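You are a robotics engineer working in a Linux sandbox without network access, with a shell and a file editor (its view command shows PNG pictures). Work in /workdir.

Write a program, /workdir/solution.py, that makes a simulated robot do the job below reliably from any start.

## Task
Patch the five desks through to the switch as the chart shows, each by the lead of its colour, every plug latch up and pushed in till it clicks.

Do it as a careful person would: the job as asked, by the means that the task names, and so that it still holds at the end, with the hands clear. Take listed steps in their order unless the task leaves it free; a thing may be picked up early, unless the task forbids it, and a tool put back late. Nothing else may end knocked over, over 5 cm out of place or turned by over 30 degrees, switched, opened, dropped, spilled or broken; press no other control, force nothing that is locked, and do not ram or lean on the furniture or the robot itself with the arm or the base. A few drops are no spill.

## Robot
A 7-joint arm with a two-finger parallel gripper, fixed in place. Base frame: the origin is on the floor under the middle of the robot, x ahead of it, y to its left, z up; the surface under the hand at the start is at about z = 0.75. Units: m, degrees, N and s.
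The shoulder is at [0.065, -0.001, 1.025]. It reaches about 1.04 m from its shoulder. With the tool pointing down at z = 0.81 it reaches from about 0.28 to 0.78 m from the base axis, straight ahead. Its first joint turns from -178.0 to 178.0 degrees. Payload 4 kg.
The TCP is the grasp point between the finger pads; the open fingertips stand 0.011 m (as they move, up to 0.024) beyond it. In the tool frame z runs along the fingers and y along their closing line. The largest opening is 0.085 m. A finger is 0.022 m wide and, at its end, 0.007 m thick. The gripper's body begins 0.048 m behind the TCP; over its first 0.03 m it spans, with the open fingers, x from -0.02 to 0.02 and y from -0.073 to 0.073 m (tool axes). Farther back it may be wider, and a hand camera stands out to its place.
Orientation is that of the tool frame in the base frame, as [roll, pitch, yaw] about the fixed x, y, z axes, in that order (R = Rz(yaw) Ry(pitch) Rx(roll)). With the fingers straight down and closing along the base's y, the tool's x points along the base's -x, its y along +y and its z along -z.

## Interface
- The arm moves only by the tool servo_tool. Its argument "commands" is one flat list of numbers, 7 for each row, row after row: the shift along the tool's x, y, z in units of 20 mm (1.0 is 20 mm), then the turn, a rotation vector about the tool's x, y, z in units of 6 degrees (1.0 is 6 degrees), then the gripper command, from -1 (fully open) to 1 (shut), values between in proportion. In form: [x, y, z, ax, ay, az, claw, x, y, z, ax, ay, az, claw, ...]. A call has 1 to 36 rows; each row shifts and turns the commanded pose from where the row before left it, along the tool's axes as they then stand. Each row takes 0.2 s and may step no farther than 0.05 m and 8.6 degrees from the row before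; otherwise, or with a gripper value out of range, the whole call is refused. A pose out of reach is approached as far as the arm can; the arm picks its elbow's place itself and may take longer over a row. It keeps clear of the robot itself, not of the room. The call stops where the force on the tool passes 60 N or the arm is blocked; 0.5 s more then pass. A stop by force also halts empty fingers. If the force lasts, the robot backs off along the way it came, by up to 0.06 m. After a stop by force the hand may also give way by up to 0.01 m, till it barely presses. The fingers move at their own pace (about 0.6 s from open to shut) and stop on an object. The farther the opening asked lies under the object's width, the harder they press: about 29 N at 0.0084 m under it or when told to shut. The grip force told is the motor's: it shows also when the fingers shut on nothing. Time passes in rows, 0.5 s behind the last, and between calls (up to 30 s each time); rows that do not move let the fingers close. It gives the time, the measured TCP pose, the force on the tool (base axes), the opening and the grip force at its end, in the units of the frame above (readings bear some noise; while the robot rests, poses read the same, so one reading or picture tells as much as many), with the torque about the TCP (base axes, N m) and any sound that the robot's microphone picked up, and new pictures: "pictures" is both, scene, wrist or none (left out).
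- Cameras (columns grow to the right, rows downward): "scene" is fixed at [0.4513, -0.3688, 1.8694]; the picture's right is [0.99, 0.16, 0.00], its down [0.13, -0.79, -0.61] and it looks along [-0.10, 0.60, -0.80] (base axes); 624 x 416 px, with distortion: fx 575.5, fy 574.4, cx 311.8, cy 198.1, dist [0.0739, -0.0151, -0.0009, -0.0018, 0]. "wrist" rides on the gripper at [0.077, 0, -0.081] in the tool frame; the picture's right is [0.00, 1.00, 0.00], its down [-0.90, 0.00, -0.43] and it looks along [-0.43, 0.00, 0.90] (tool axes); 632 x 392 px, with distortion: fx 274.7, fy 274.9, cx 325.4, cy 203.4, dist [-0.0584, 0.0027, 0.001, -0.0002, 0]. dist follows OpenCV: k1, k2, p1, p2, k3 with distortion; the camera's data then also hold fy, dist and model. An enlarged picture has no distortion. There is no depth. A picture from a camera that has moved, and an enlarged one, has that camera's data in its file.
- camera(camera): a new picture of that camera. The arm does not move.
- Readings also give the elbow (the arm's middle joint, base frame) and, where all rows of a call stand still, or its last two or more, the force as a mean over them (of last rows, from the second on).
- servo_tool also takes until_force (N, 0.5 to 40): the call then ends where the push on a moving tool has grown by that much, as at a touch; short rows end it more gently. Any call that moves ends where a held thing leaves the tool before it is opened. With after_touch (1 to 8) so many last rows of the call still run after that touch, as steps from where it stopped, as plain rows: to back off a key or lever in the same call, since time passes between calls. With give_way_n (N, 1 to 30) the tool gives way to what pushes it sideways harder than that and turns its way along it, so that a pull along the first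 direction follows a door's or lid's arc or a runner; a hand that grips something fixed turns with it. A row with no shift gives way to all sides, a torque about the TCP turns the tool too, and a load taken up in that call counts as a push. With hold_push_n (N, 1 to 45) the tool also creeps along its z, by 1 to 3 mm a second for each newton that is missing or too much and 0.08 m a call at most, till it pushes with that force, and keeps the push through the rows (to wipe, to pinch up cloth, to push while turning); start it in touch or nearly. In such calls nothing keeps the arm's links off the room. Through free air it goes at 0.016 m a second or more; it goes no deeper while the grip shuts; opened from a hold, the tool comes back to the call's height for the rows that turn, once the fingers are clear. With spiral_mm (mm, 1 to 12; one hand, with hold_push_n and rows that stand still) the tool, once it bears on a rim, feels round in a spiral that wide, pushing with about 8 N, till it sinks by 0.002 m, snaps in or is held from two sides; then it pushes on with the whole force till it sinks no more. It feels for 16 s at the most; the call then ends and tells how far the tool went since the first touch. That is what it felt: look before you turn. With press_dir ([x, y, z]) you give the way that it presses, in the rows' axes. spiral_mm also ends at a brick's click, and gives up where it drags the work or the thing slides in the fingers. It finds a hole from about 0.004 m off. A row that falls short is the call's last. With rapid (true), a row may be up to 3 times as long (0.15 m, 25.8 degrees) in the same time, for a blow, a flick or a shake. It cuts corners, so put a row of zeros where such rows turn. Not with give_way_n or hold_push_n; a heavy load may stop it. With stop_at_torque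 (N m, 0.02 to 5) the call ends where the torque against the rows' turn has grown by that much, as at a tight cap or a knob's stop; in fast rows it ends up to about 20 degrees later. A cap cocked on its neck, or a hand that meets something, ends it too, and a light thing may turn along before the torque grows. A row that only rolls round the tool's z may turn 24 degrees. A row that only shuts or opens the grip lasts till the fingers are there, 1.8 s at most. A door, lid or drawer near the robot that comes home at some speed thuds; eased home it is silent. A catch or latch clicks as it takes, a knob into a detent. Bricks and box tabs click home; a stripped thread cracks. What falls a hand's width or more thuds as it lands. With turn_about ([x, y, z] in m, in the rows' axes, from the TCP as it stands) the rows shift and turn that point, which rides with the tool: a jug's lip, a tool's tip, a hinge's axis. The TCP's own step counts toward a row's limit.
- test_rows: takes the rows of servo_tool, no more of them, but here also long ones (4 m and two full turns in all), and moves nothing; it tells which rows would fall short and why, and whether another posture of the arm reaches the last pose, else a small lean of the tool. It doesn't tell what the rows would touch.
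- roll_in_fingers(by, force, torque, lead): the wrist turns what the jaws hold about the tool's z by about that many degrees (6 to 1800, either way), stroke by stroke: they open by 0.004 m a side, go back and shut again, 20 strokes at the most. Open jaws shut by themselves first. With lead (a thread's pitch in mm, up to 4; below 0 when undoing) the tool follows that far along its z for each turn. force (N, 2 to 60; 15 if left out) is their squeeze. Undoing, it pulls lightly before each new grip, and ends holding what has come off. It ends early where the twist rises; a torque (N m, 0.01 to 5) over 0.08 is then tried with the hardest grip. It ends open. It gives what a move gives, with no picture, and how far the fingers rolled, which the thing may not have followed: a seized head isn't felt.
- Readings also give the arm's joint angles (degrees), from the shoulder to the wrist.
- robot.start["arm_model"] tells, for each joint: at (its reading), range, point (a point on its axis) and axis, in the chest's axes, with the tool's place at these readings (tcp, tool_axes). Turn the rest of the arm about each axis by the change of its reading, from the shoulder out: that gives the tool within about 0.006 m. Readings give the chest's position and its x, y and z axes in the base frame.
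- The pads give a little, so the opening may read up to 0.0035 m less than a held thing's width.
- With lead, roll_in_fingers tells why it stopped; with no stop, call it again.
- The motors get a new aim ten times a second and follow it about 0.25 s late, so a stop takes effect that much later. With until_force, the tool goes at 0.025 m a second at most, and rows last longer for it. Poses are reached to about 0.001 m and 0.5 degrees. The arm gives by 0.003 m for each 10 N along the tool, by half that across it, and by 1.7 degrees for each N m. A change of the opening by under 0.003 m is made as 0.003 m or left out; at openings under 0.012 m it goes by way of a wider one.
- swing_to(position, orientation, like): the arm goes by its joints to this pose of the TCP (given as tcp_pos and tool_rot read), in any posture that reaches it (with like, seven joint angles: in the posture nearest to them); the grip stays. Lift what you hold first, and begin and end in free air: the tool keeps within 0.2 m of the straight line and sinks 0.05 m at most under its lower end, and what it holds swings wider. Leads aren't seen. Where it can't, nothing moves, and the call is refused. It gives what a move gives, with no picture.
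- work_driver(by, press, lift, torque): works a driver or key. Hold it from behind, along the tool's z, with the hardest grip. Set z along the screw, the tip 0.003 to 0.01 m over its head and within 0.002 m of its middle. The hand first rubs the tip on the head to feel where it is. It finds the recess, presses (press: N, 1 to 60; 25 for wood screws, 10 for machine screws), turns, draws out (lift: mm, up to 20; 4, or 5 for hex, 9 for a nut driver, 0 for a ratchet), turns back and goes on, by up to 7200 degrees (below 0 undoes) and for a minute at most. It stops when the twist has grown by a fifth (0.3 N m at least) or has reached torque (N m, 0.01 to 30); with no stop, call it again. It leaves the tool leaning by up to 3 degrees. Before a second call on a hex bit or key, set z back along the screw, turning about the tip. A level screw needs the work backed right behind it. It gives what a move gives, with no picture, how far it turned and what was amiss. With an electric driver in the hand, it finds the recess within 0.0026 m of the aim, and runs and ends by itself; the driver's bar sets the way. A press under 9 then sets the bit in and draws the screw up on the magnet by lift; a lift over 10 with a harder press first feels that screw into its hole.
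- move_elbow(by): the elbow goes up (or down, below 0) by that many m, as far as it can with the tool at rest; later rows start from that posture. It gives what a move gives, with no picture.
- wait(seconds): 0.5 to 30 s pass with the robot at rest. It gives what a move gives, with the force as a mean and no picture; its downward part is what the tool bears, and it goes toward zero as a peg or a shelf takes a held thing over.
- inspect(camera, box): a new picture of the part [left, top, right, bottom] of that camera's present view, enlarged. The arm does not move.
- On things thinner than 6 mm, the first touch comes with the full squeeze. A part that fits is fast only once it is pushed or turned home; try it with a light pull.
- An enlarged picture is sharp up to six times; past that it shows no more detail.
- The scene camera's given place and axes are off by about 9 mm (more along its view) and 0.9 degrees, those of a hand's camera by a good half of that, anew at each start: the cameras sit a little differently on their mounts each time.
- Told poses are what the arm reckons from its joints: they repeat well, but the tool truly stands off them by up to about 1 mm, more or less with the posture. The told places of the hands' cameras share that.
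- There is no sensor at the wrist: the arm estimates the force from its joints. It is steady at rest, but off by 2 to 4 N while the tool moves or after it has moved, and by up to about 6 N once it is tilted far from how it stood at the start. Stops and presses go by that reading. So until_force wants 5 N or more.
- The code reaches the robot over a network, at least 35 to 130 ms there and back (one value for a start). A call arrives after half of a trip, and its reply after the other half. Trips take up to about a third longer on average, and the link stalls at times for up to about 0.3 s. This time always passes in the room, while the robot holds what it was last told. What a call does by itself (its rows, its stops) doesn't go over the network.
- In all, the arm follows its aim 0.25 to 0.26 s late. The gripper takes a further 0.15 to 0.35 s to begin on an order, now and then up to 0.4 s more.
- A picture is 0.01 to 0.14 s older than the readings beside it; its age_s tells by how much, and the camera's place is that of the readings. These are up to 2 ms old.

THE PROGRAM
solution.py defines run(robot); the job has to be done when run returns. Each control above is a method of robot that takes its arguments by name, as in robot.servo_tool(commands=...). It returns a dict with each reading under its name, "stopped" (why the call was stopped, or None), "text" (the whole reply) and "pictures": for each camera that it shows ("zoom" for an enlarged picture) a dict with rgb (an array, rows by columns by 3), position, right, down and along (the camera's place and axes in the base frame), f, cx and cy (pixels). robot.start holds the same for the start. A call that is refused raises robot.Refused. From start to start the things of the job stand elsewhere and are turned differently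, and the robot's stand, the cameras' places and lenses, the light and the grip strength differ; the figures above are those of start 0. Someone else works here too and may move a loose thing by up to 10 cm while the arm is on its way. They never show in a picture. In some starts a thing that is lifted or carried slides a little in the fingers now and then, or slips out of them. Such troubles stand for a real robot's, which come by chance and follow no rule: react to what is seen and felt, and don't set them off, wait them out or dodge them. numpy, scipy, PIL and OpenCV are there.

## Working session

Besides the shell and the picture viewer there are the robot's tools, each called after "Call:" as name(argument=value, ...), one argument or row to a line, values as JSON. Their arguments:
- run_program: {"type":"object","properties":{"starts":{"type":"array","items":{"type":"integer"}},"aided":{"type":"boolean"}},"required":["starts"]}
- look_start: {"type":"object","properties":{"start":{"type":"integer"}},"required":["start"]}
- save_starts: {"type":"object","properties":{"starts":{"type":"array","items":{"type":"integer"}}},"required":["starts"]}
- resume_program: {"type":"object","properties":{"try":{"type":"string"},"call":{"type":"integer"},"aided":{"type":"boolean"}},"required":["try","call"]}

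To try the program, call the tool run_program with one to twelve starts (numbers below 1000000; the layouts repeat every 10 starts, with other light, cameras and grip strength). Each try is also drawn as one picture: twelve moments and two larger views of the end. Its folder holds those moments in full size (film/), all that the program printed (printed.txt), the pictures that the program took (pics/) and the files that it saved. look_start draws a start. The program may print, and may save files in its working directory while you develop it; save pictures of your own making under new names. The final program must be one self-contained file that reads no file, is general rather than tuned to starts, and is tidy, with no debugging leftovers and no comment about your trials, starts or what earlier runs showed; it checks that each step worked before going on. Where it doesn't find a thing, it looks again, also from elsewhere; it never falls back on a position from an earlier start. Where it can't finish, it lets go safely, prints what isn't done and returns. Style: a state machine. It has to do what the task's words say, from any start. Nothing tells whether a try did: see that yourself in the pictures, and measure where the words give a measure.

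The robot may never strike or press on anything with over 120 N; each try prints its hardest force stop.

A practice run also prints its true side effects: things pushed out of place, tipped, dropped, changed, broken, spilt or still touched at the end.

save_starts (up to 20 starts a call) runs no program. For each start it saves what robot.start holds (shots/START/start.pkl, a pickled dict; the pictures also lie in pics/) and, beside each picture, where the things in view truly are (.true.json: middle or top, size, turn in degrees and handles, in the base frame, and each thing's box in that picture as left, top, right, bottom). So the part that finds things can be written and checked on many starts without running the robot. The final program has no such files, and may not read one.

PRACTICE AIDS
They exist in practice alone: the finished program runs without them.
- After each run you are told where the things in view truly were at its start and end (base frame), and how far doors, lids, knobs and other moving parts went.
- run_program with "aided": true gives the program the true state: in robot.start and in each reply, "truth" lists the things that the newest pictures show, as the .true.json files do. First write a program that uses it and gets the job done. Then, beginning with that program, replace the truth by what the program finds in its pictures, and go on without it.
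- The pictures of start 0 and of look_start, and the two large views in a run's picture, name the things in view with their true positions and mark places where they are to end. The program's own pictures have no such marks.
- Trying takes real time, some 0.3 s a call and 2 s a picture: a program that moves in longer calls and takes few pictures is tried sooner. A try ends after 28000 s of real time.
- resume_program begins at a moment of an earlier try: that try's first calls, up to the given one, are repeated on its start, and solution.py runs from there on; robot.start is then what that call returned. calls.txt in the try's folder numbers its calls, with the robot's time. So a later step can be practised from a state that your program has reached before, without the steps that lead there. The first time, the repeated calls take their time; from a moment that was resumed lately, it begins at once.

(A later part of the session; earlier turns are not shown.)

```bash
cd /workdir && ls -la src dev && cat build.sh && cat src/a_head.py src/b_arm.py src/c_cam.py
```

```text
dev:
total 148
drwxr-xr-x 2 agent agent 4096 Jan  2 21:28 .
drwxr-xr-x 9 agent agent 4096 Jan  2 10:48 ..
-rw-r--r-- 1 agent agent  180 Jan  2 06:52 al.py
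-rw-r--r-- 1 agent agent 2035 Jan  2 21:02 al2.py
-rw-r--r-- 1 agent agent  867 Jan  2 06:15 ba0.py
-rw-r--r-- 1 agent agent 1999 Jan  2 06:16 ba1.py
-rw-r--r-- 1 agent agent 4123 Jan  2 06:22 base.py
-rw-r--r-- 1 agent agent 2352 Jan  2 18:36 brief.py
-rw-r--r-- 1 agent agent  912 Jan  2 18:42 c9.py
-rw-r--r-- 1 agent agent  637 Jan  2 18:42 c9b.py
-rw-r--r-- 1 agent agent 1445 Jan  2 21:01 c9c.py
-rw-r--r-- 1 agent agent  572 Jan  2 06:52 calls.py
-rw-r--r-- 1 agent agent  906 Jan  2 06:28 col.py
-rw-r--r-- 1 agent agent  813 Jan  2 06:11 e1.py
-rw-r--r-- 1 agent agent  735 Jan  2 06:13 e2.py
-rw-r--r-- 1 agent agent 1665 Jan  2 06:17 e3.py
-rw-r--r-- 1 agent agent  981 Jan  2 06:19 e4.py
-rw-r--r-- 1 agent agent 1909 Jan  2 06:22 e5.py
-rw-r--r-- 1 agent agent 1891 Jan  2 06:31 e6.py
-rw-r--r-- 1 agent agent 1562 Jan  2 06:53 e7.py
-rw-r--r-- 1 agent agent 1283 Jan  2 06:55 e8.py
-rw-r--r-- 1 agent agent  586 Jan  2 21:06 en.py
-rw-r--r-- 1 agent agent 1314 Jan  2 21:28 ev.py
-rw-r--r-- 1 agent agent 1161 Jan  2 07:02 fit1.py
-rw-r--r-- 1 agent agent 1074 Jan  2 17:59 hook.py
-rw-r--r-- 1 agent agent  539 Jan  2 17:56 lay.py
-rw-r--r-- 1 agent agent 4045 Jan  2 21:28 lib.py
-rw-r--r-- 1 agent agent 1499 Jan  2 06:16 m1.py
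-rw-r--r-- 1 agent agent  688 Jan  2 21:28 mk.py
-rw-r--r-- 1 agent agent  832 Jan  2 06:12 mont.py
-rw-r--r-- 1 agent agent  905 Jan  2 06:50 ov.py
-rw-r--r-- 1 agent agent  692 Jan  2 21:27 ov2.py
-rw-r--r-- 1 agent agent 2727 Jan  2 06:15 q.py
-rw-r--r-- 1 agent agent 1487 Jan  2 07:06 tr.py
-rw-r--r-- 1 agent agent 2483 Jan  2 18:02 trace.py
-rw-r--r-- 1 agent agent 1938 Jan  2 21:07 x1.py

src:
total 104
drwxr-xr-x 2 agent agent  4096 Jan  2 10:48 .
drwxr-xr-x 9 agent agent  4096 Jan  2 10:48 ..
-rw-r--r-- 1 agent agent  2781 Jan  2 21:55 a_head.py
-rw-r--r-- 1 agent agent  6301 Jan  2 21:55 b_arm.py
-rw-r--r-- 1 agent agent  3625 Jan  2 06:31 c_cam.py
-rw-r--r-- 1 agent agent  8581 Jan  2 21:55 d_box.py
-rw-r--r-- 1 agent agent  6070 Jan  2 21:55 e_read.py
-rw-r--r-- 1 agent agent 16614 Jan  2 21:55 f_plug.py
-rw-r--r-- 1 agent agent  9107 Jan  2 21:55 g_grasp.py
-rw-r--r-- 1 agent agent 25273 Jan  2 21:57 h_job.py
#!/bin/bash
# usage: build.sh [extra dev files]
cd /workdir
python3 - "$@" <<'P'
import sys,glob
parts=[open(f).read().strip('\n') for f in sorted(glob.glob('src/*.py'))+sys.argv[1:]]
open('solution.py','w').write('\n\n\n'.join(parts)+'\n')
compile(open('solution.py').read(),'solution.py','exec')
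P
"""Patch five desks through to a switch as the patch chart shows.

The wrist camera finds the two boxes, calibrates its own mount on their jacks and labels, and
reads the chart.  Then, plug by plug: look, grip from above, carry, measure plug and jack in one
picture, push till the latch clicks, let go.  `Job` is the state machine.
"""
import math
from collections import Counter
from dataclasses import dataclass, field
from enum import Enum, auto
from itertools import combinations, permutations, product

import cv2
import numpy as np
from scipy import ndimage
from scipy.optimize import least_squares
from scipy.spatial.transform import Rotation

MM = 0.001
UP = np.array([0.0, 0.0, 1.0])
TABLE_Z = 0.75
LEADS = 5

# The boxes.  Heights are above the table.
PORTS, PITCH = 6, 38 * MM
BOX_WIDTH, BOX_DEPTH, BOX_HEIGHT = 249 * MM, 105 * MM, 60 * MM
JACK_HEIGHT, FRAME_HEIGHT = 30 * MM, 30.9 * MM
FRAME_SIZE, LABEL_SIZE, LABEL_BACK = (19.2 * MM, 18.9 * MM), (33.4 * MM, 22.5 * MM), 15.1 * MM

# A plug, from the middle of its coloured boot: x toward the nose, z toward the latch.
BOOT = np.array([12.2, 7.0, 6.0]) * MM
NOSE = np.array([30.2, 5.85, 4.05]) * MM
TAIL = -22.4 * MM
SEATED = 13.5 * MM
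CABLE_LENGTH, CABLE_WIDTH = 0.555, 4.6 * MM

# The hand.
FULL_GAP, OPEN = 85 * MM, 22 * MM
TIP, HOVER = 24.5 * MM, 100 * MM
# Its outline beside the jaws: height over the fingertips, and how far it stands out from a pad.
HAND = np.array([[0, 7.5], [6, 10], [12, 13], [39, 14], [46, 29], [60, 37], [80, 48]]) * MM

# The arm: its shoulder, the way from its wrist to the TCP, and how far it gives for each newton.
SHOULDER = np.array([0.065, 0.0, 1.025])
WRIST, GIVE = 0.31, 0.3 * MM


def unit(v):
    return np.asarray(v, float) / np.linalg.norm(v)


def wrap(degrees):
    return (degrees + 180) % 360 - 180


def bearing(v):
    return math.degrees(math.atan2(v[1], v[0]))


def level_axes(heading):
    """Columns: ahead, left and up, for a heading in degrees."""
    return Rotation.from_euler("z", heading, degrees=True).as_matrix()


def tool_axes(heading, lean=0.0):
    """Fingers down, or leaning ahead; they close across the heading and the camera is behind."""
    return Rotation.from_euler("yz", [180 - lean, heading], degrees=True).as_matrix()


def rectangle(middle, a, b):
    return np.array([middle - a - b, middle + a - b, middle + a + b, middle - a + b])


def stretch(pos, heading=0.0, lean=0.0):
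    """How far the wrist is from the shoulder.  The elbow is straight at 0.73."""
    return np.linalg.norm(pos - WRIST * tool_axes(heading, lean)[:, 2] - SHOULDER)


def lean_for(pos, heading, most=16):
    """The least lean that brings the pose within easy reach."""
    return min(range(0, most + 1, 4), key=lambda lean: max(stretch(pos, heading, lean), 0.695))
class Arm:
    """Absolute moves on top of the robot's relative rows."""

    def __init__(self, robot):
        self.robot = robot
        self.claw = -1.0
        self.heard = ""
        self.note(robot.start)
        self.aim_here()

    def note(self, reply):
        self.pos = np.array(reply["tcp_pos"], float)
        self.axes = Rotation.from_euler("xyz", reply["tool_rot"], degrees=True).as_matrix()
        self.force = np.array(reply["contact_force"], float)
        self.gap = reply["finger_gap"]
        self.joints = reply["joint angles"]
        self.stopped = reply["stopped"]
        self.fell_short = any(key.startswith("out of reach") for key in reply)
        self.heard += str(reply.get("heard") or "")

    def aim_here(self):
        self.aim, self.aim_axes = self.pos.copy(), self.axes.copy()

    @property
    def heading(self):
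        return bearing(self.aim_axes[:, 1]) - 90

    @property
    def lean(self):
        z = self.aim_axes[:, 2]
        return math.degrees(math.atan2(z @ level_axes(self.heading)[:, 0], -z[2]))

    def follow(self, poses, rest=1, **options):
        """Runs through the poses, one row each.  True if nothing stopped the move."""
        while poses:
            batch, poses = poses[:34], poses[34:]
            rows, pos, axes = [], self.aim, self.aim_axes
            for to, to_axes in batch:
                turn = Rotation.from_matrix(axes.T @ to_axes).as_rotvec(degrees=True)
                rows += [*(axes.T @ (to - pos) / 0.02), *(turn / 6), self.claw]
                pos, axes = to, to_axes
            if not poses:
                rows += [0, 0, 0, 0, 0, 0, self.claw] * rest
            self.note(self.robot.servo_tool(commands=[float(r) for r in rows], **options))
            if self.stopped and "row's line" in self.stopped:
                way = unit(pos - self.aim)
                self.aim = self.aim + way * ((self.pos - self.aim) @ way)
                return False
            if self.stopped or self.fell_short:
                self.aim_here()
                return False
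            self.aim, self.aim_axes = pos.copy(), axes.copy()
        if np.linalg.norm(self.force) < 6:
            # The commanded pose isn't reported; unloaded readings scatter round it.
            slip = Rotation.from_matrix(self.aim_axes.T @ self.axes).as_rotvec()
            self.aim = self.aim + 0.3 * (self.pos - self.aim)
            self.aim_axes = self.aim_axes @ Rotation.from_rotvec(0.3 * slip).as_matrix()
        return True

    def line(self, to, axes=None, step=0.03, **options):
        """A straight move, with at most a small turn."""
        axes = self.aim_axes if axes is None else axes
        turn = Rotation.from_matrix(self.aim_axes.T @ axes).as_rotvec()
        n = max(1, math.ceil(np.linalg.norm(to - self.aim) / step),
                math.ceil(math.degrees(np.linalg.norm(turn)) / 5))
        return self.follow([(self.aim + (to - self.aim) * s,
                             self.aim_axes @ Rotation.from_rotvec(turn * s).as_matrix())
                            for s in np.arange(1, n + 1) / n], **options)

    def turn_to(self, to, heading):
        """The turn to that pose which doesn't pass the heading that faces the robot."""
        before, after = bearing(self.aim - SHOULDER), bearing(to - SHOULDER)
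        return wrap(heading - after) - wrap(self.heading - before) + wrap(after - before)

    def travel(self, to, heading, lean=0.0, step=0.04, spin=7.5, **options):
        """A move with any turn."""
        turn, tilt = self.turn_to(to, heading), lean - self.lean
        roll = Rotation.from_matrix(tool_axes(self.heading, self.lean).T @ self.aim_axes)
        angle = math.hypot(turn, tilt) + math.degrees(roll.magnitude())
        n = max(1, math.ceil(np.linalg.norm(to - self.aim) / step), math.ceil(angle / spin))
        return self.follow([(self.aim + (to - self.aim) * s,
                             tool_axes(self.heading + turn * s, self.lean + tilt * s)
                             @ Rotation.from_rotvec(roll.as_rotvec() * (1 - s)).as_matrix())
                            for s in np.arange(1, n + 1) / n], rest=2, **options)

    def rise_to(self, z, step=0.03):
        return self.aim[2] >= z or self.line(np.append(self.aim[:2], z), step=step, rest=0)

    def touch(self, way, force=6.0):
        """Moves along `way` till it meets something.  True if it did."""
        return not self.line(self.aim + way, step=4 * MM, rest=0, until_force=force)

    def open_to(self, gap):
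        claw = 1 - 2 * gap / FULL_GAP
        if claw != self.claw:
            self.claw = claw
            self.follow([(self.aim, self.aim_axes)], rest=0)

    def press(self, way, force, rows, **options):
        """Pushes along `way` (base axes) with a steady force."""
        if self.follow([(self.aim, self.aim_axes)] * rows, rest=0, hold_push_n=force,
                       press_dir=[float(v) for v in self.aim_axes.T @ way], **options):
            self.aim = self.aim + way * ((self.pos - self.aim - GIVE * self.force) @ way)

    def relax(self, way):
        """Takes a push along `way` off."""
        self.line(self.aim + way * (GIVE * self.force @ way), step=6 * MM)

    def reset_posture(self):
        """Elbow up, and the last joint mid-range when the camera is behind the fingers."""
        azimuth = bearing(self.pos - SHOULDER)
        first = 1 if self.joints[2] > 0 else -1
        for reach, height, lean in ((0.42, 1.12, 0), (0.5, 1.15, 20), (0.35, 1.2, 10), (0.58, 1.25, 50)):
            for side in (first, -first):
                pos = SHOULDER * [1, 1, 0] + level_axes(azimuth) @ [reach, 0, height]
                rot = Rotation.from_matrix(tool_axes(azimuth, lean)).as_euler("xyz", degrees=True)
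                like = [azimuth + side * 20, 25, side * 30, 85, side * 160, -75, 0]
                try:
                    self.note(self.robot.swing_to(position=pos.tolist(), orientation=rot.tolist(), like=like))
                except self.robot.Refused:
                    continue
                self.aim_here()
                if self.joints[5] < 0:
                    return True
        return False

    def raise_elbow(self):
        try:
            self.note(self.robot.move_elbow(by=0.3))
        except self.robot.Refused:
            pass


class View:
    """An undistorted picture with its camera; `mount` corrects the camera's told place."""

    def __init__(self, picture, mount):
        self.picture = picture
        self.rgb = np.asarray(picture["rgb"], np.float32)
        told = np.column_stack([picture["right"], picture["down"], picture["along"]])
        self.told = np.array(picture["position"], float), told
        self.f, self.centre = picture["f"], np.array([picture["cx"], picture["cy"]])
        self.remount(mount)

    def remount(self, mount):
        pos, axes = self.told
        self.pos, self.axes = pos + axes @ mount[:3], axes @ Rotation.from_rotvec(mount[3:]).as_matrix()

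    def project(self, points):
        local = (np.asarray(points) - self.pos) @ self.axes
        return self.centre + self.f * local[..., :2] / np.maximum(local[..., 2:], 1e-3)

    def shows(self, points, margin=0):
        pixels = self.project(points)
        return ((pixels >= margin) & (pixels <= np.array(self.rgb.shape[1::-1]) - 1 - margin)).all(-1)

    def rays(self, pixels):
        flat = (np.asarray(pixels, float) - self.centre) / self.f
        return np.concatenate([flat, np.ones_like(flat[..., :1])], -1) @ self.axes.T

    def on_level(self, pixels, z):
        rays = self.rays(pixels)
        return self.pos + rays * (z - self.pos[2]) / np.minimum(rays[..., 2:], -1e-3)

    def sample(self, points, image=None):
        """The picture's values at a grid of points; zero where they lie outside it."""
        pixels = self.project(points).astype(np.float32)
        return cv2.remap(self.rgb if image is None else image, pixels[..., 0], pixels[..., 1], cv2.INTER_LINEAR)


def grid(origin, across, xs, down, ys):
    return origin + np.asarray(xs)[None, :, None] * across + np.asarray(ys)[:, None, None] * down


class Eye:
    """The wrist camera."""

    def __init__(self, robot, arm):
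        self.robot, self.arm = robot, arm
        self.mount = np.zeros(6)
        first = robot.start["pictures"]["wrist"]
        told = View(first, self.mount)
        self.offset, self.turn = arm.axes.T @ (told.pos - arm.pos), arm.axes.T @ told.axes
        self.f, self.centre, self.k1 = told.f, told.centre, first.get("dist", [0])[0]
        self.size = np.array(told.rgb.shape[1::-1])

    def shoot(self, points=None, margin=6):
        """A picture, enlarged to just hold the points."""
        corner, span = np.zeros(2), self.size
        if points is not None:
            pos, axes = self.arm.pos + self.arm.axes @ self.offset, self.arm.axes @ self.turn
            local = (np.reshape(points, (-1, 3)) - pos) @ axes - self.mount[:3]
            local = local @ Rotation.from_rotvec(self.mount[3:]).as_matrix()
            flat = np.clip(local[:, :2] / np.maximum(local[:, 2:], 1e-3), -1.4, 1.4)
            pixels = self.centre + self.f * flat * (1 + self.k1 * (flat ** 2).sum(1, keepdims=True))
            low, high = pixels.min(0) - margin, pixels.max(0) + margin
            span = self.size * np.clip(((high - low) / self.size).max(), 1 / 6, 1)
            corner = np.clip((low + high - span) / 2, 0, self.size - span)
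        reply = self.robot.inspect(camera="wrist", box=[int(v) for v in (*corner, *(corner + span))])
        return View(reply["pictures"]["zoom"], self.mount)

    def face(self, point, heading, lean, distance, slant=15.0):
        """Stands the camera `distance` from the point, seeing it `slant` degrees ahead of the fingers' line."""
        sight = tool_axes(heading, lean + slant)[:, 2]
        return self.arm.travel(point - sight * distance - tool_axes(heading, lean) @ self.offset, heading, lean)
```

```bash
cd /workdir && cat src/d_box.py src/e_read.py
```

```text
def edge_between(profiles, steps):
    """Where each profile falls most steeply."""
    fall = -np.diff(profiles, axis=-1)
    weight = np.clip(fall - 0.4 * fall.max(-1, keepdims=True), 0, None) ** 2 + 1e-12
    return (weight * (steps[1:] + steps[:-1]) / 2).sum(-1) / weight.sum(-1)


def sharpen_quad(grey, quad):
    """Moves the sides of a bright quadrilateral onto its edges, finer than a pixel."""
    along, steps, sides = np.linspace(0.18, 0.82, 15), np.linspace(-2.5, 2.5, 21), []
    for a, b in zip(quad, np.roll(quad, -1, 0)):
        out = unit([b[1] - a[1], a[0] - b[0]])
        out *= np.sign(out @ (a - quad.mean(0)))
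        at = grid(a, out, steps, b - a, along)
        shift = edge_between(ndimage.map_coordinates(grey, [at[..., 1], at[..., 0]], order=1, mode="nearest"), steps)
        slope, first = np.polyfit(along, shift, 1)
        sides.append(np.cross([*(a + first * out), 1], [*(b + (first + slope) * out), 1]))
    corners = np.cross(np.roll(sides, 1, 0), sides)
    return corners[:, :2] / corners[:, 2:]


def bright_quads(view):
    """Bright four-sided patches on a darker ground, such as labels and jack frames."""
    grey = cv2.GaussianBlur(view.rgb.mean(2), (0, 0), 0.7)
    found = []
    for level in np.geomspace(16, 220, 20):
        outlines, tree = cv2.findContours((grey > level).astype(np.uint8), cv2.RETR_CCOMP, cv2.CHAIN_APPROX_SIMPLE)
        for k, outline in enumerate(outlines):
            area = cv2.contourArea(outline)
            if tree[0][k][3] >= 0 or not 80 < area < 30000:
                continue
            hull = cv2.convexHull(outline)
            if len(hull) < 4 or area < 0.8 * cv2.contourArea(hull):
                continue
            quad = cv2.approxPolyN(hull, 4).reshape(-1, 2).astype(np.float32)
            if len(quad) != 4 or cv2.contourArea(hull) < 0.88 * cv2.contourArea(quad):
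                continue
            if quad.min() < 3 or (quad.max(0) > np.array(grey.shape[::-1]) - 4).any():
                continue
            if np.linalg.norm(quad - np.roll(quad, 1, 0), axis=1).min() < 5:
                continue
            if not any(np.abs(quad[:, None] - old).max(2).min(1).max() < 3 for old in found):
                found.append(sharpen_quad(grey, sharpen_quad(grey, quad.astype(float))))
    return found


@dataclass(eq=False)
class Box:
    """A row of jacks.  `foot` is the middle of its front's lower edge; plugs go in along `heading`."""
    foot: np.ndarray
    heading: float
    names: list = field(default_factory=list)

    @property
    def axes(self):
        return level_axes(self.heading)

    def port(self, index, height=JACK_HEIGHT, back=0.0):
        return self.foot + self.axes @ [back, ((PORTS - 1) / 2 - index) * PITCH, height]

    def marks(self):
        """The corners of its jack frames and labels."""
        ahead, left, _ = self.axes.T
        frames = [rectangle(self.port(i, FRAME_HEIGHT), left * FRAME_SIZE[0] / 2, UP * FRAME_SIZE[1] / 2)
                  for i in range(PORTS)]
        labels = [rectangle(self.port(i, BOX_HEIGHT, LABEL_BACK), left * LABEL_SIZE[0] / 2, ahead * LABEL_SIZE[1] / 2)
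                  for i in range(PORTS)]
        return np.array(frames + labels)

    def corners(self):
        ahead, left, _ = self.axes.T
        base = rectangle(self.foot + ahead * BOX_DEPTH / 2, ahead * BOX_DEPTH / 2, left * BOX_WIDTH / 2)
        return np.vstack([base, base + UP * BOX_HEIGHT])

    def distance(self, points):
        """From its outline, seen from above; below zero inside."""
        local = (np.asarray(points) - self.foot) @ self.axes
        return np.maximum(np.abs(local[..., 0] - BOX_DEPTH / 2) - BOX_DEPTH / 2, np.abs(local[..., 1]) - BOX_WIDTH / 2)


@dataclass
class Bench:
    """The left and the right box, and the depth of the table in front of them."""
    boxes: list
    depth: float = 0.3

    def __post_init__(self):
        self.middle = (self.boxes[0].foot + self.boxes[1].foot) / 2
        self.table, self.heading, self.axes = self.middle[2], self.boxes[0].heading, self.boxes[0].axes

    def spot(self, ahead, left=0.0, up=0.0):
        return self.middle + self.axes @ [ahead, left, up]

    def above(self, point, height):
        return np.append(point[:2], self.table + height)

    def room(self, point):
        return min(box.distance(point) for box in self.boxes)

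    def to_edge(self, points):
        """How far the points lie inside the table's front edge."""
        return (points - self.middle) @ self.axes[:, 0] + self.depth

    def survey_table(self, view):
        """Notes where the table ends in front.  Returns its colour, which serves as the neutral one."""
        fronts = np.arange(0.05, 0.45, 2 * MM)
        points = grid(self.middle, self.axes[:, 1], np.arange(-0.3, 0.3, 5 * MM), -self.axes[:, 0], fronts)
        colours = ndimage.median_filter(np.median(view.sample(points), 1), (9, 1))
        steps = np.abs(np.log((colours[3:] + 8) / (colours[:-3] + 8))).max(1)
        self.depth = fronts[np.argmax((steps > 0.2) & (fronts[:-3] > 0.2) | (fronts[:-3] > 0.43)) + 2]
        return np.median(colours[fronts < 0.25], 0)


def find_boxes(view):
    """Rows of six labels at the height of a box's lid."""
    spots = []
    for quad in bright_quads(view):
        corners = view.on_level(quad, TABLE_Z + BOX_HEIGHT)
        sides = np.sort(np.linalg.norm(corners - np.roll(corners, 1, 0), axis=1))
        fits = np.abs(sides / np.repeat(LABEL_SIZE[::-1], 2) - 1).max() < 0.25
        if fits and all(np.linalg.norm(corners.mean(0) - s) > 10 * MM for s in spots):
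            spots.append(corners.mean(0))
    boxes = []
    for a in spots:
        for b in spots:
            if abs(np.linalg.norm(b - a) / (PITCH * (PORTS - 1)) - 1) > 0.08 or np.cross(b - a, a)[2] < 0:
                continue
            gaps = np.linalg.norm(np.linspace(a, b, PORTS)[:, None] - np.array(spots), axis=2).min(1)
            if (gaps < 5 * MM).sum() >= PORTS - 1:
                heading = bearing(b - a) + 90
                boxes.append(Box((a + b) / 2 - level_axes(heading) @ [LABEL_BACK, 0, BOX_HEIGHT], heading))
    return boxes


def calibrate(views, boxes, mount):
    """Fits the camera's mount and the boxes' places to the frames and labels in the views; each view
    may also stand a little off its told pose.  Returns the mount, the boxes, the marks seen on each
    box and the typical miss in pixels."""
    shared = 7 + 3 * len(boxes)

    def unpack(x):
        return [Box(np.array([*x[7 + 3 * k:9 + 3 * k], x[6]]), math.degrees(x[9 + 3 * k])) for k in range(len(boxes))]

    def predict(x):
        marks = np.concatenate([box.marks() for box in unpack(x)])
        for (view, _), own in zip(views, x[shared:].reshape(-1, 6)):
            view.remount(x[:6] + own)
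        return [view.project(marks) for view, _ in views]

    def match(x, tolerance):
        pairs = []
        for k, ((view, quads), marks) in enumerate(zip(views, predict(x))):
            if not quads:
                continue
            seen = np.array([np.roll(q, r, 0) for quad in quads for q in (quad, quad[::-1]) for r in range(4)])
            for j, mark in enumerate(marks):
                size = np.linalg.norm(mark[0] - mark[2])
                shift = (seen - mark).mean(1, keepdims=True)
                shape = np.abs(seen - mark - shift).max((1, 2)) / size
                miss = np.linalg.norm(shift[:, 0], axis=1) / size + shape + 10 * (shape > 0.07)
                if miss.min() < tolerance:
                    pairs.append((k, j, seen[miss.argmin()]))
        return pairs

    def misses(x, pairs):
        marks = predict(x)
        return np.concatenate([(marks[k][j] - quad).ravel() for k, j, quad in pairs] + [np.zeros(0)])

    def residuals(x, pairs):
        seen = misses(x, pairs)
        return np.concatenate([seen / (1 + seen ** 2) ** 0.25, (x - usual) / spread])

    places = [v for box in boxes for v in (*box.foot[:2], math.radians(box.heading))]
    usual = np.array([0] * 6 + [TABLE_Z] + places + [0] * 6 * len(views))
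    spread = np.array([5 * MM] * 3 + [0.009] * 3 + [MM] + [0.1] * len(places) + ([0.5 * MM] * 3 + [0.0015] * 3) * len(views))
    x = np.concatenate([mount, usual[6:]])
    for tolerance in (0.5, 0.3, 0.15):
        pairs = match(x, tolerance)
        x = least_squares(residuals, x, args=(pairs,), x_scale=MM, max_nfev=12).x
    counts = Counter(j // (2 * PORTS) for _, j, _ in pairs)
    miss = np.median(np.abs(misses(x, pairs))) if pairs else math.inf
    return x[:6], unpack(x), [counts[k] for k in range(len(boxes))], miss
# The digits 0 to 9 in bold sans-serif type: 8 by 12 cells each, row by row, ink from 0 to 9.
DIGITS = [
    "036776303787787259611695794004967830038788300388883003887830038769400496596116942787787203677630",
    "026773004789830066489300312893000028830000288300002883000028830000289300112893115569975567777776",
    "146776414897788468511696231004970000179600015972001687300269720016962000598211117987776567777776",
    "047887414987788468511696221005960001278300278840002678620001159634100298785105985987799514788741",
    "000178500005996000287960006839600284296016712960383029607722496288888997444459740000296000002850",
    "477777735975555269400000694011006966764179877884454116960000039822100398674116975986798315787630",
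    "026877411797778349711453694000007834553079887873797226967940038769400288586115972787798403578741",
    "677777766777779711111595000027720001684000038710001694000038720000696000017940000288300003772000",
    "136776413885588469500596695005963873378304887850377447736940049789300288794004974885578514777641",
    "147776304886687279511695883004978830049769623798378777980245338711100496464127943886797114777620",
]
DIGIT_SHAPES = np.array([[float(c) for c in digit] for digit in DIGITS])


def glyphs(patch):
    """The dark signs in a strip of light paper, left to right, as 8 by 12 cells of ink."""
    grey = cv2.GaussianBlur(patch.mean(2), (0, 0), 0.8)
    dark, light = np.percentile(grey, [2, 85])
    if dark > 0.65 * light:
        return []
    ink = np.clip((light - grey) / (light - dark), 0, 1)
    parts, _ = ndimage.label(ink > 0.55)
    signs = []
    for rows, columns in ndimage.find_objects(parts):
        height, width = rows.stop - rows.start, columns.stop - columns.start
        if height > 0.35 * len(grey) and columns.start > 0 and columns.stop < grey.shape[1]:
            cuts = np.linspace(columns.start, columns.stop, max(1, round(width / height / 0.76)) + 1).round().astype(int)
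            signs += [(a, ink[rows, a:b]) for a, b in zip(cuts, cuts[1:])]
    return [cv2.resize(sign, (8, 12), interpolation=cv2.INTER_AREA).ravel() for _, sign in sorted(signs, key=lambda s: s[0])]


def read_number(patch):
    """The number in the patch, or None if a sign is unclear."""
    text = ""
    for glyph in glyphs(patch):
        likeness = np.corrcoef(glyph, DIGIT_SHAPES)[0, 1:]
        second, best = np.sort(likeness)[-2:]
        if not (best > 0.8 and best > second + 0.03):
            return None
        text += str(likeness.argmax())
    return text or None


def label_patch(view, box, index):
    ahead, left, _ = box.axes.T
    points = grid(box.port(index, BOX_HEIGHT, LABEL_BACK), -left, np.arange(-16, 16, 0.2) * MM,
                  -ahead, np.arange(-10, 10, 0.2) * MM)
    return view.sample(points) if view.shows(points).all() else None


def read_labels(views, box):
    """The number on each port's label, by the vote of the views; None where it can't be read."""
    names = []
    for index in range(PORTS):
        patches = [label_patch(view, box, index) for view in views]
        votes = Counter(filter(None, (read_number(p) for p in patches if p is not None)))
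        names.append(votes.most_common(1)[0][0] if votes else None)
    return names


def colour_of(rgb, white):
    """Hue in degrees, saturation and chroma, with `white` as the neutral."""
    hsv = cv2.cvtColor(np.float32(rgb / white), cv2.COLOR_RGB2HSV)
    return hsv[..., 0], hsv[..., 1], hsv[..., 1] * hsv[..., 2]


def colour_name(hue):
    names = {0: "red", 24: "orange", 50: "yellow", 135: "green", 220: "blue", 285: "purple"}
    return names[min(names, key=lambda h: abs(wrap(h - hue)))]


def chart_bars(view, white, boxes):
    """The leads drawn on the chart, top row first: the two ends in the picture, and the hue."""
    rgb = cv2.GaussianBlur(view.rgb, (0, 0), 1.0)
    hue, saturation, chroma = colour_of(rgb, white)
    parts, _ = ndimage.label((saturation > 0.35) & (chroma > 0.1))
    bars = []
    for k, window in enumerate(ndimage.find_objects(parts), 1):
        pixels = np.argwhere(parts[window] == k)[:, ::-1] + [window[1].start, window[0].start]
        if len(pixels) < 250:
            continue
        middle = pixels.mean(0)
        way = np.linalg.eigh(np.cov(pixels.T))[1][:, 1]
        way *= np.sign(view.axes[:, :2] @ way @ -boxes[0].axes[:, 1])
        along, across = (pixels - middle) @ way, (pixels - middle) @ [-way[1], way[0]]
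        behind = (view.on_level(middle, TABLE_Z + BOX_HEIGHT) - boxes[0].foot) @ boxes[0].axes[:, 0] > BOX_DEPTH
        ends = middle + np.outer([along.min(), along.max()], way)
        whole = (ends > 4).all() and (ends < np.array(parts.shape[::-1]) - 5).all()
        if behind and whole and np.ptp(along) > 5 * np.ptp(across):
            turns = np.exp(1j * np.radians(hue[pixels[:, 1], pixels[:, 0]]))
            bars.append((ends, math.degrees(np.angle(turns.mean())) % 360))
    if not bars:
        return []
    lengths = np.array([np.linalg.norm(ends[1] - ends[0]) for ends, _ in bars])
    bars = [bar for bar, length in zip(bars, lengths) if abs(length / np.median(lengths) - 1) < 0.2]
    return sorted(bars, key=lambda bar: -unit(view.rays(bar[0].mean(0)))[2])


def chart_patches(view, bars):
    """For each bar, the strips of the chart to its left and right."""
    flat = np.array([[x, 50 * row + 27] for row in range(len(bars)) for x in (160, 440)], np.float32)
    warp, _ = cv2.findHomography(np.concatenate([ends for ends, _ in bars]).astype(np.float32), flat)
    sheet = cv2.warpPerspective(view.rgb, warp, (600, 50 * len(bars)), borderMode=cv2.BORDER_REPLICATE)
    return [(sheet[50 * row + 2:50 * row + 48, 25:152], sheet[50 * row + 2:50 * row + 48, 448:555])
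            for row in range(len(bars))]


def read_chart(view, white, boxes):
    """The chart's rows: the desk, the lead's hue, the switch port."""
    bars = chart_bars(view, white, boxes)
    if len(bars) < 3:
        return []
    return [(read_number(left), hue, read_number(right)) for (_, hue), (left, right) in zip(bars, chart_patches(view, bars))]
```

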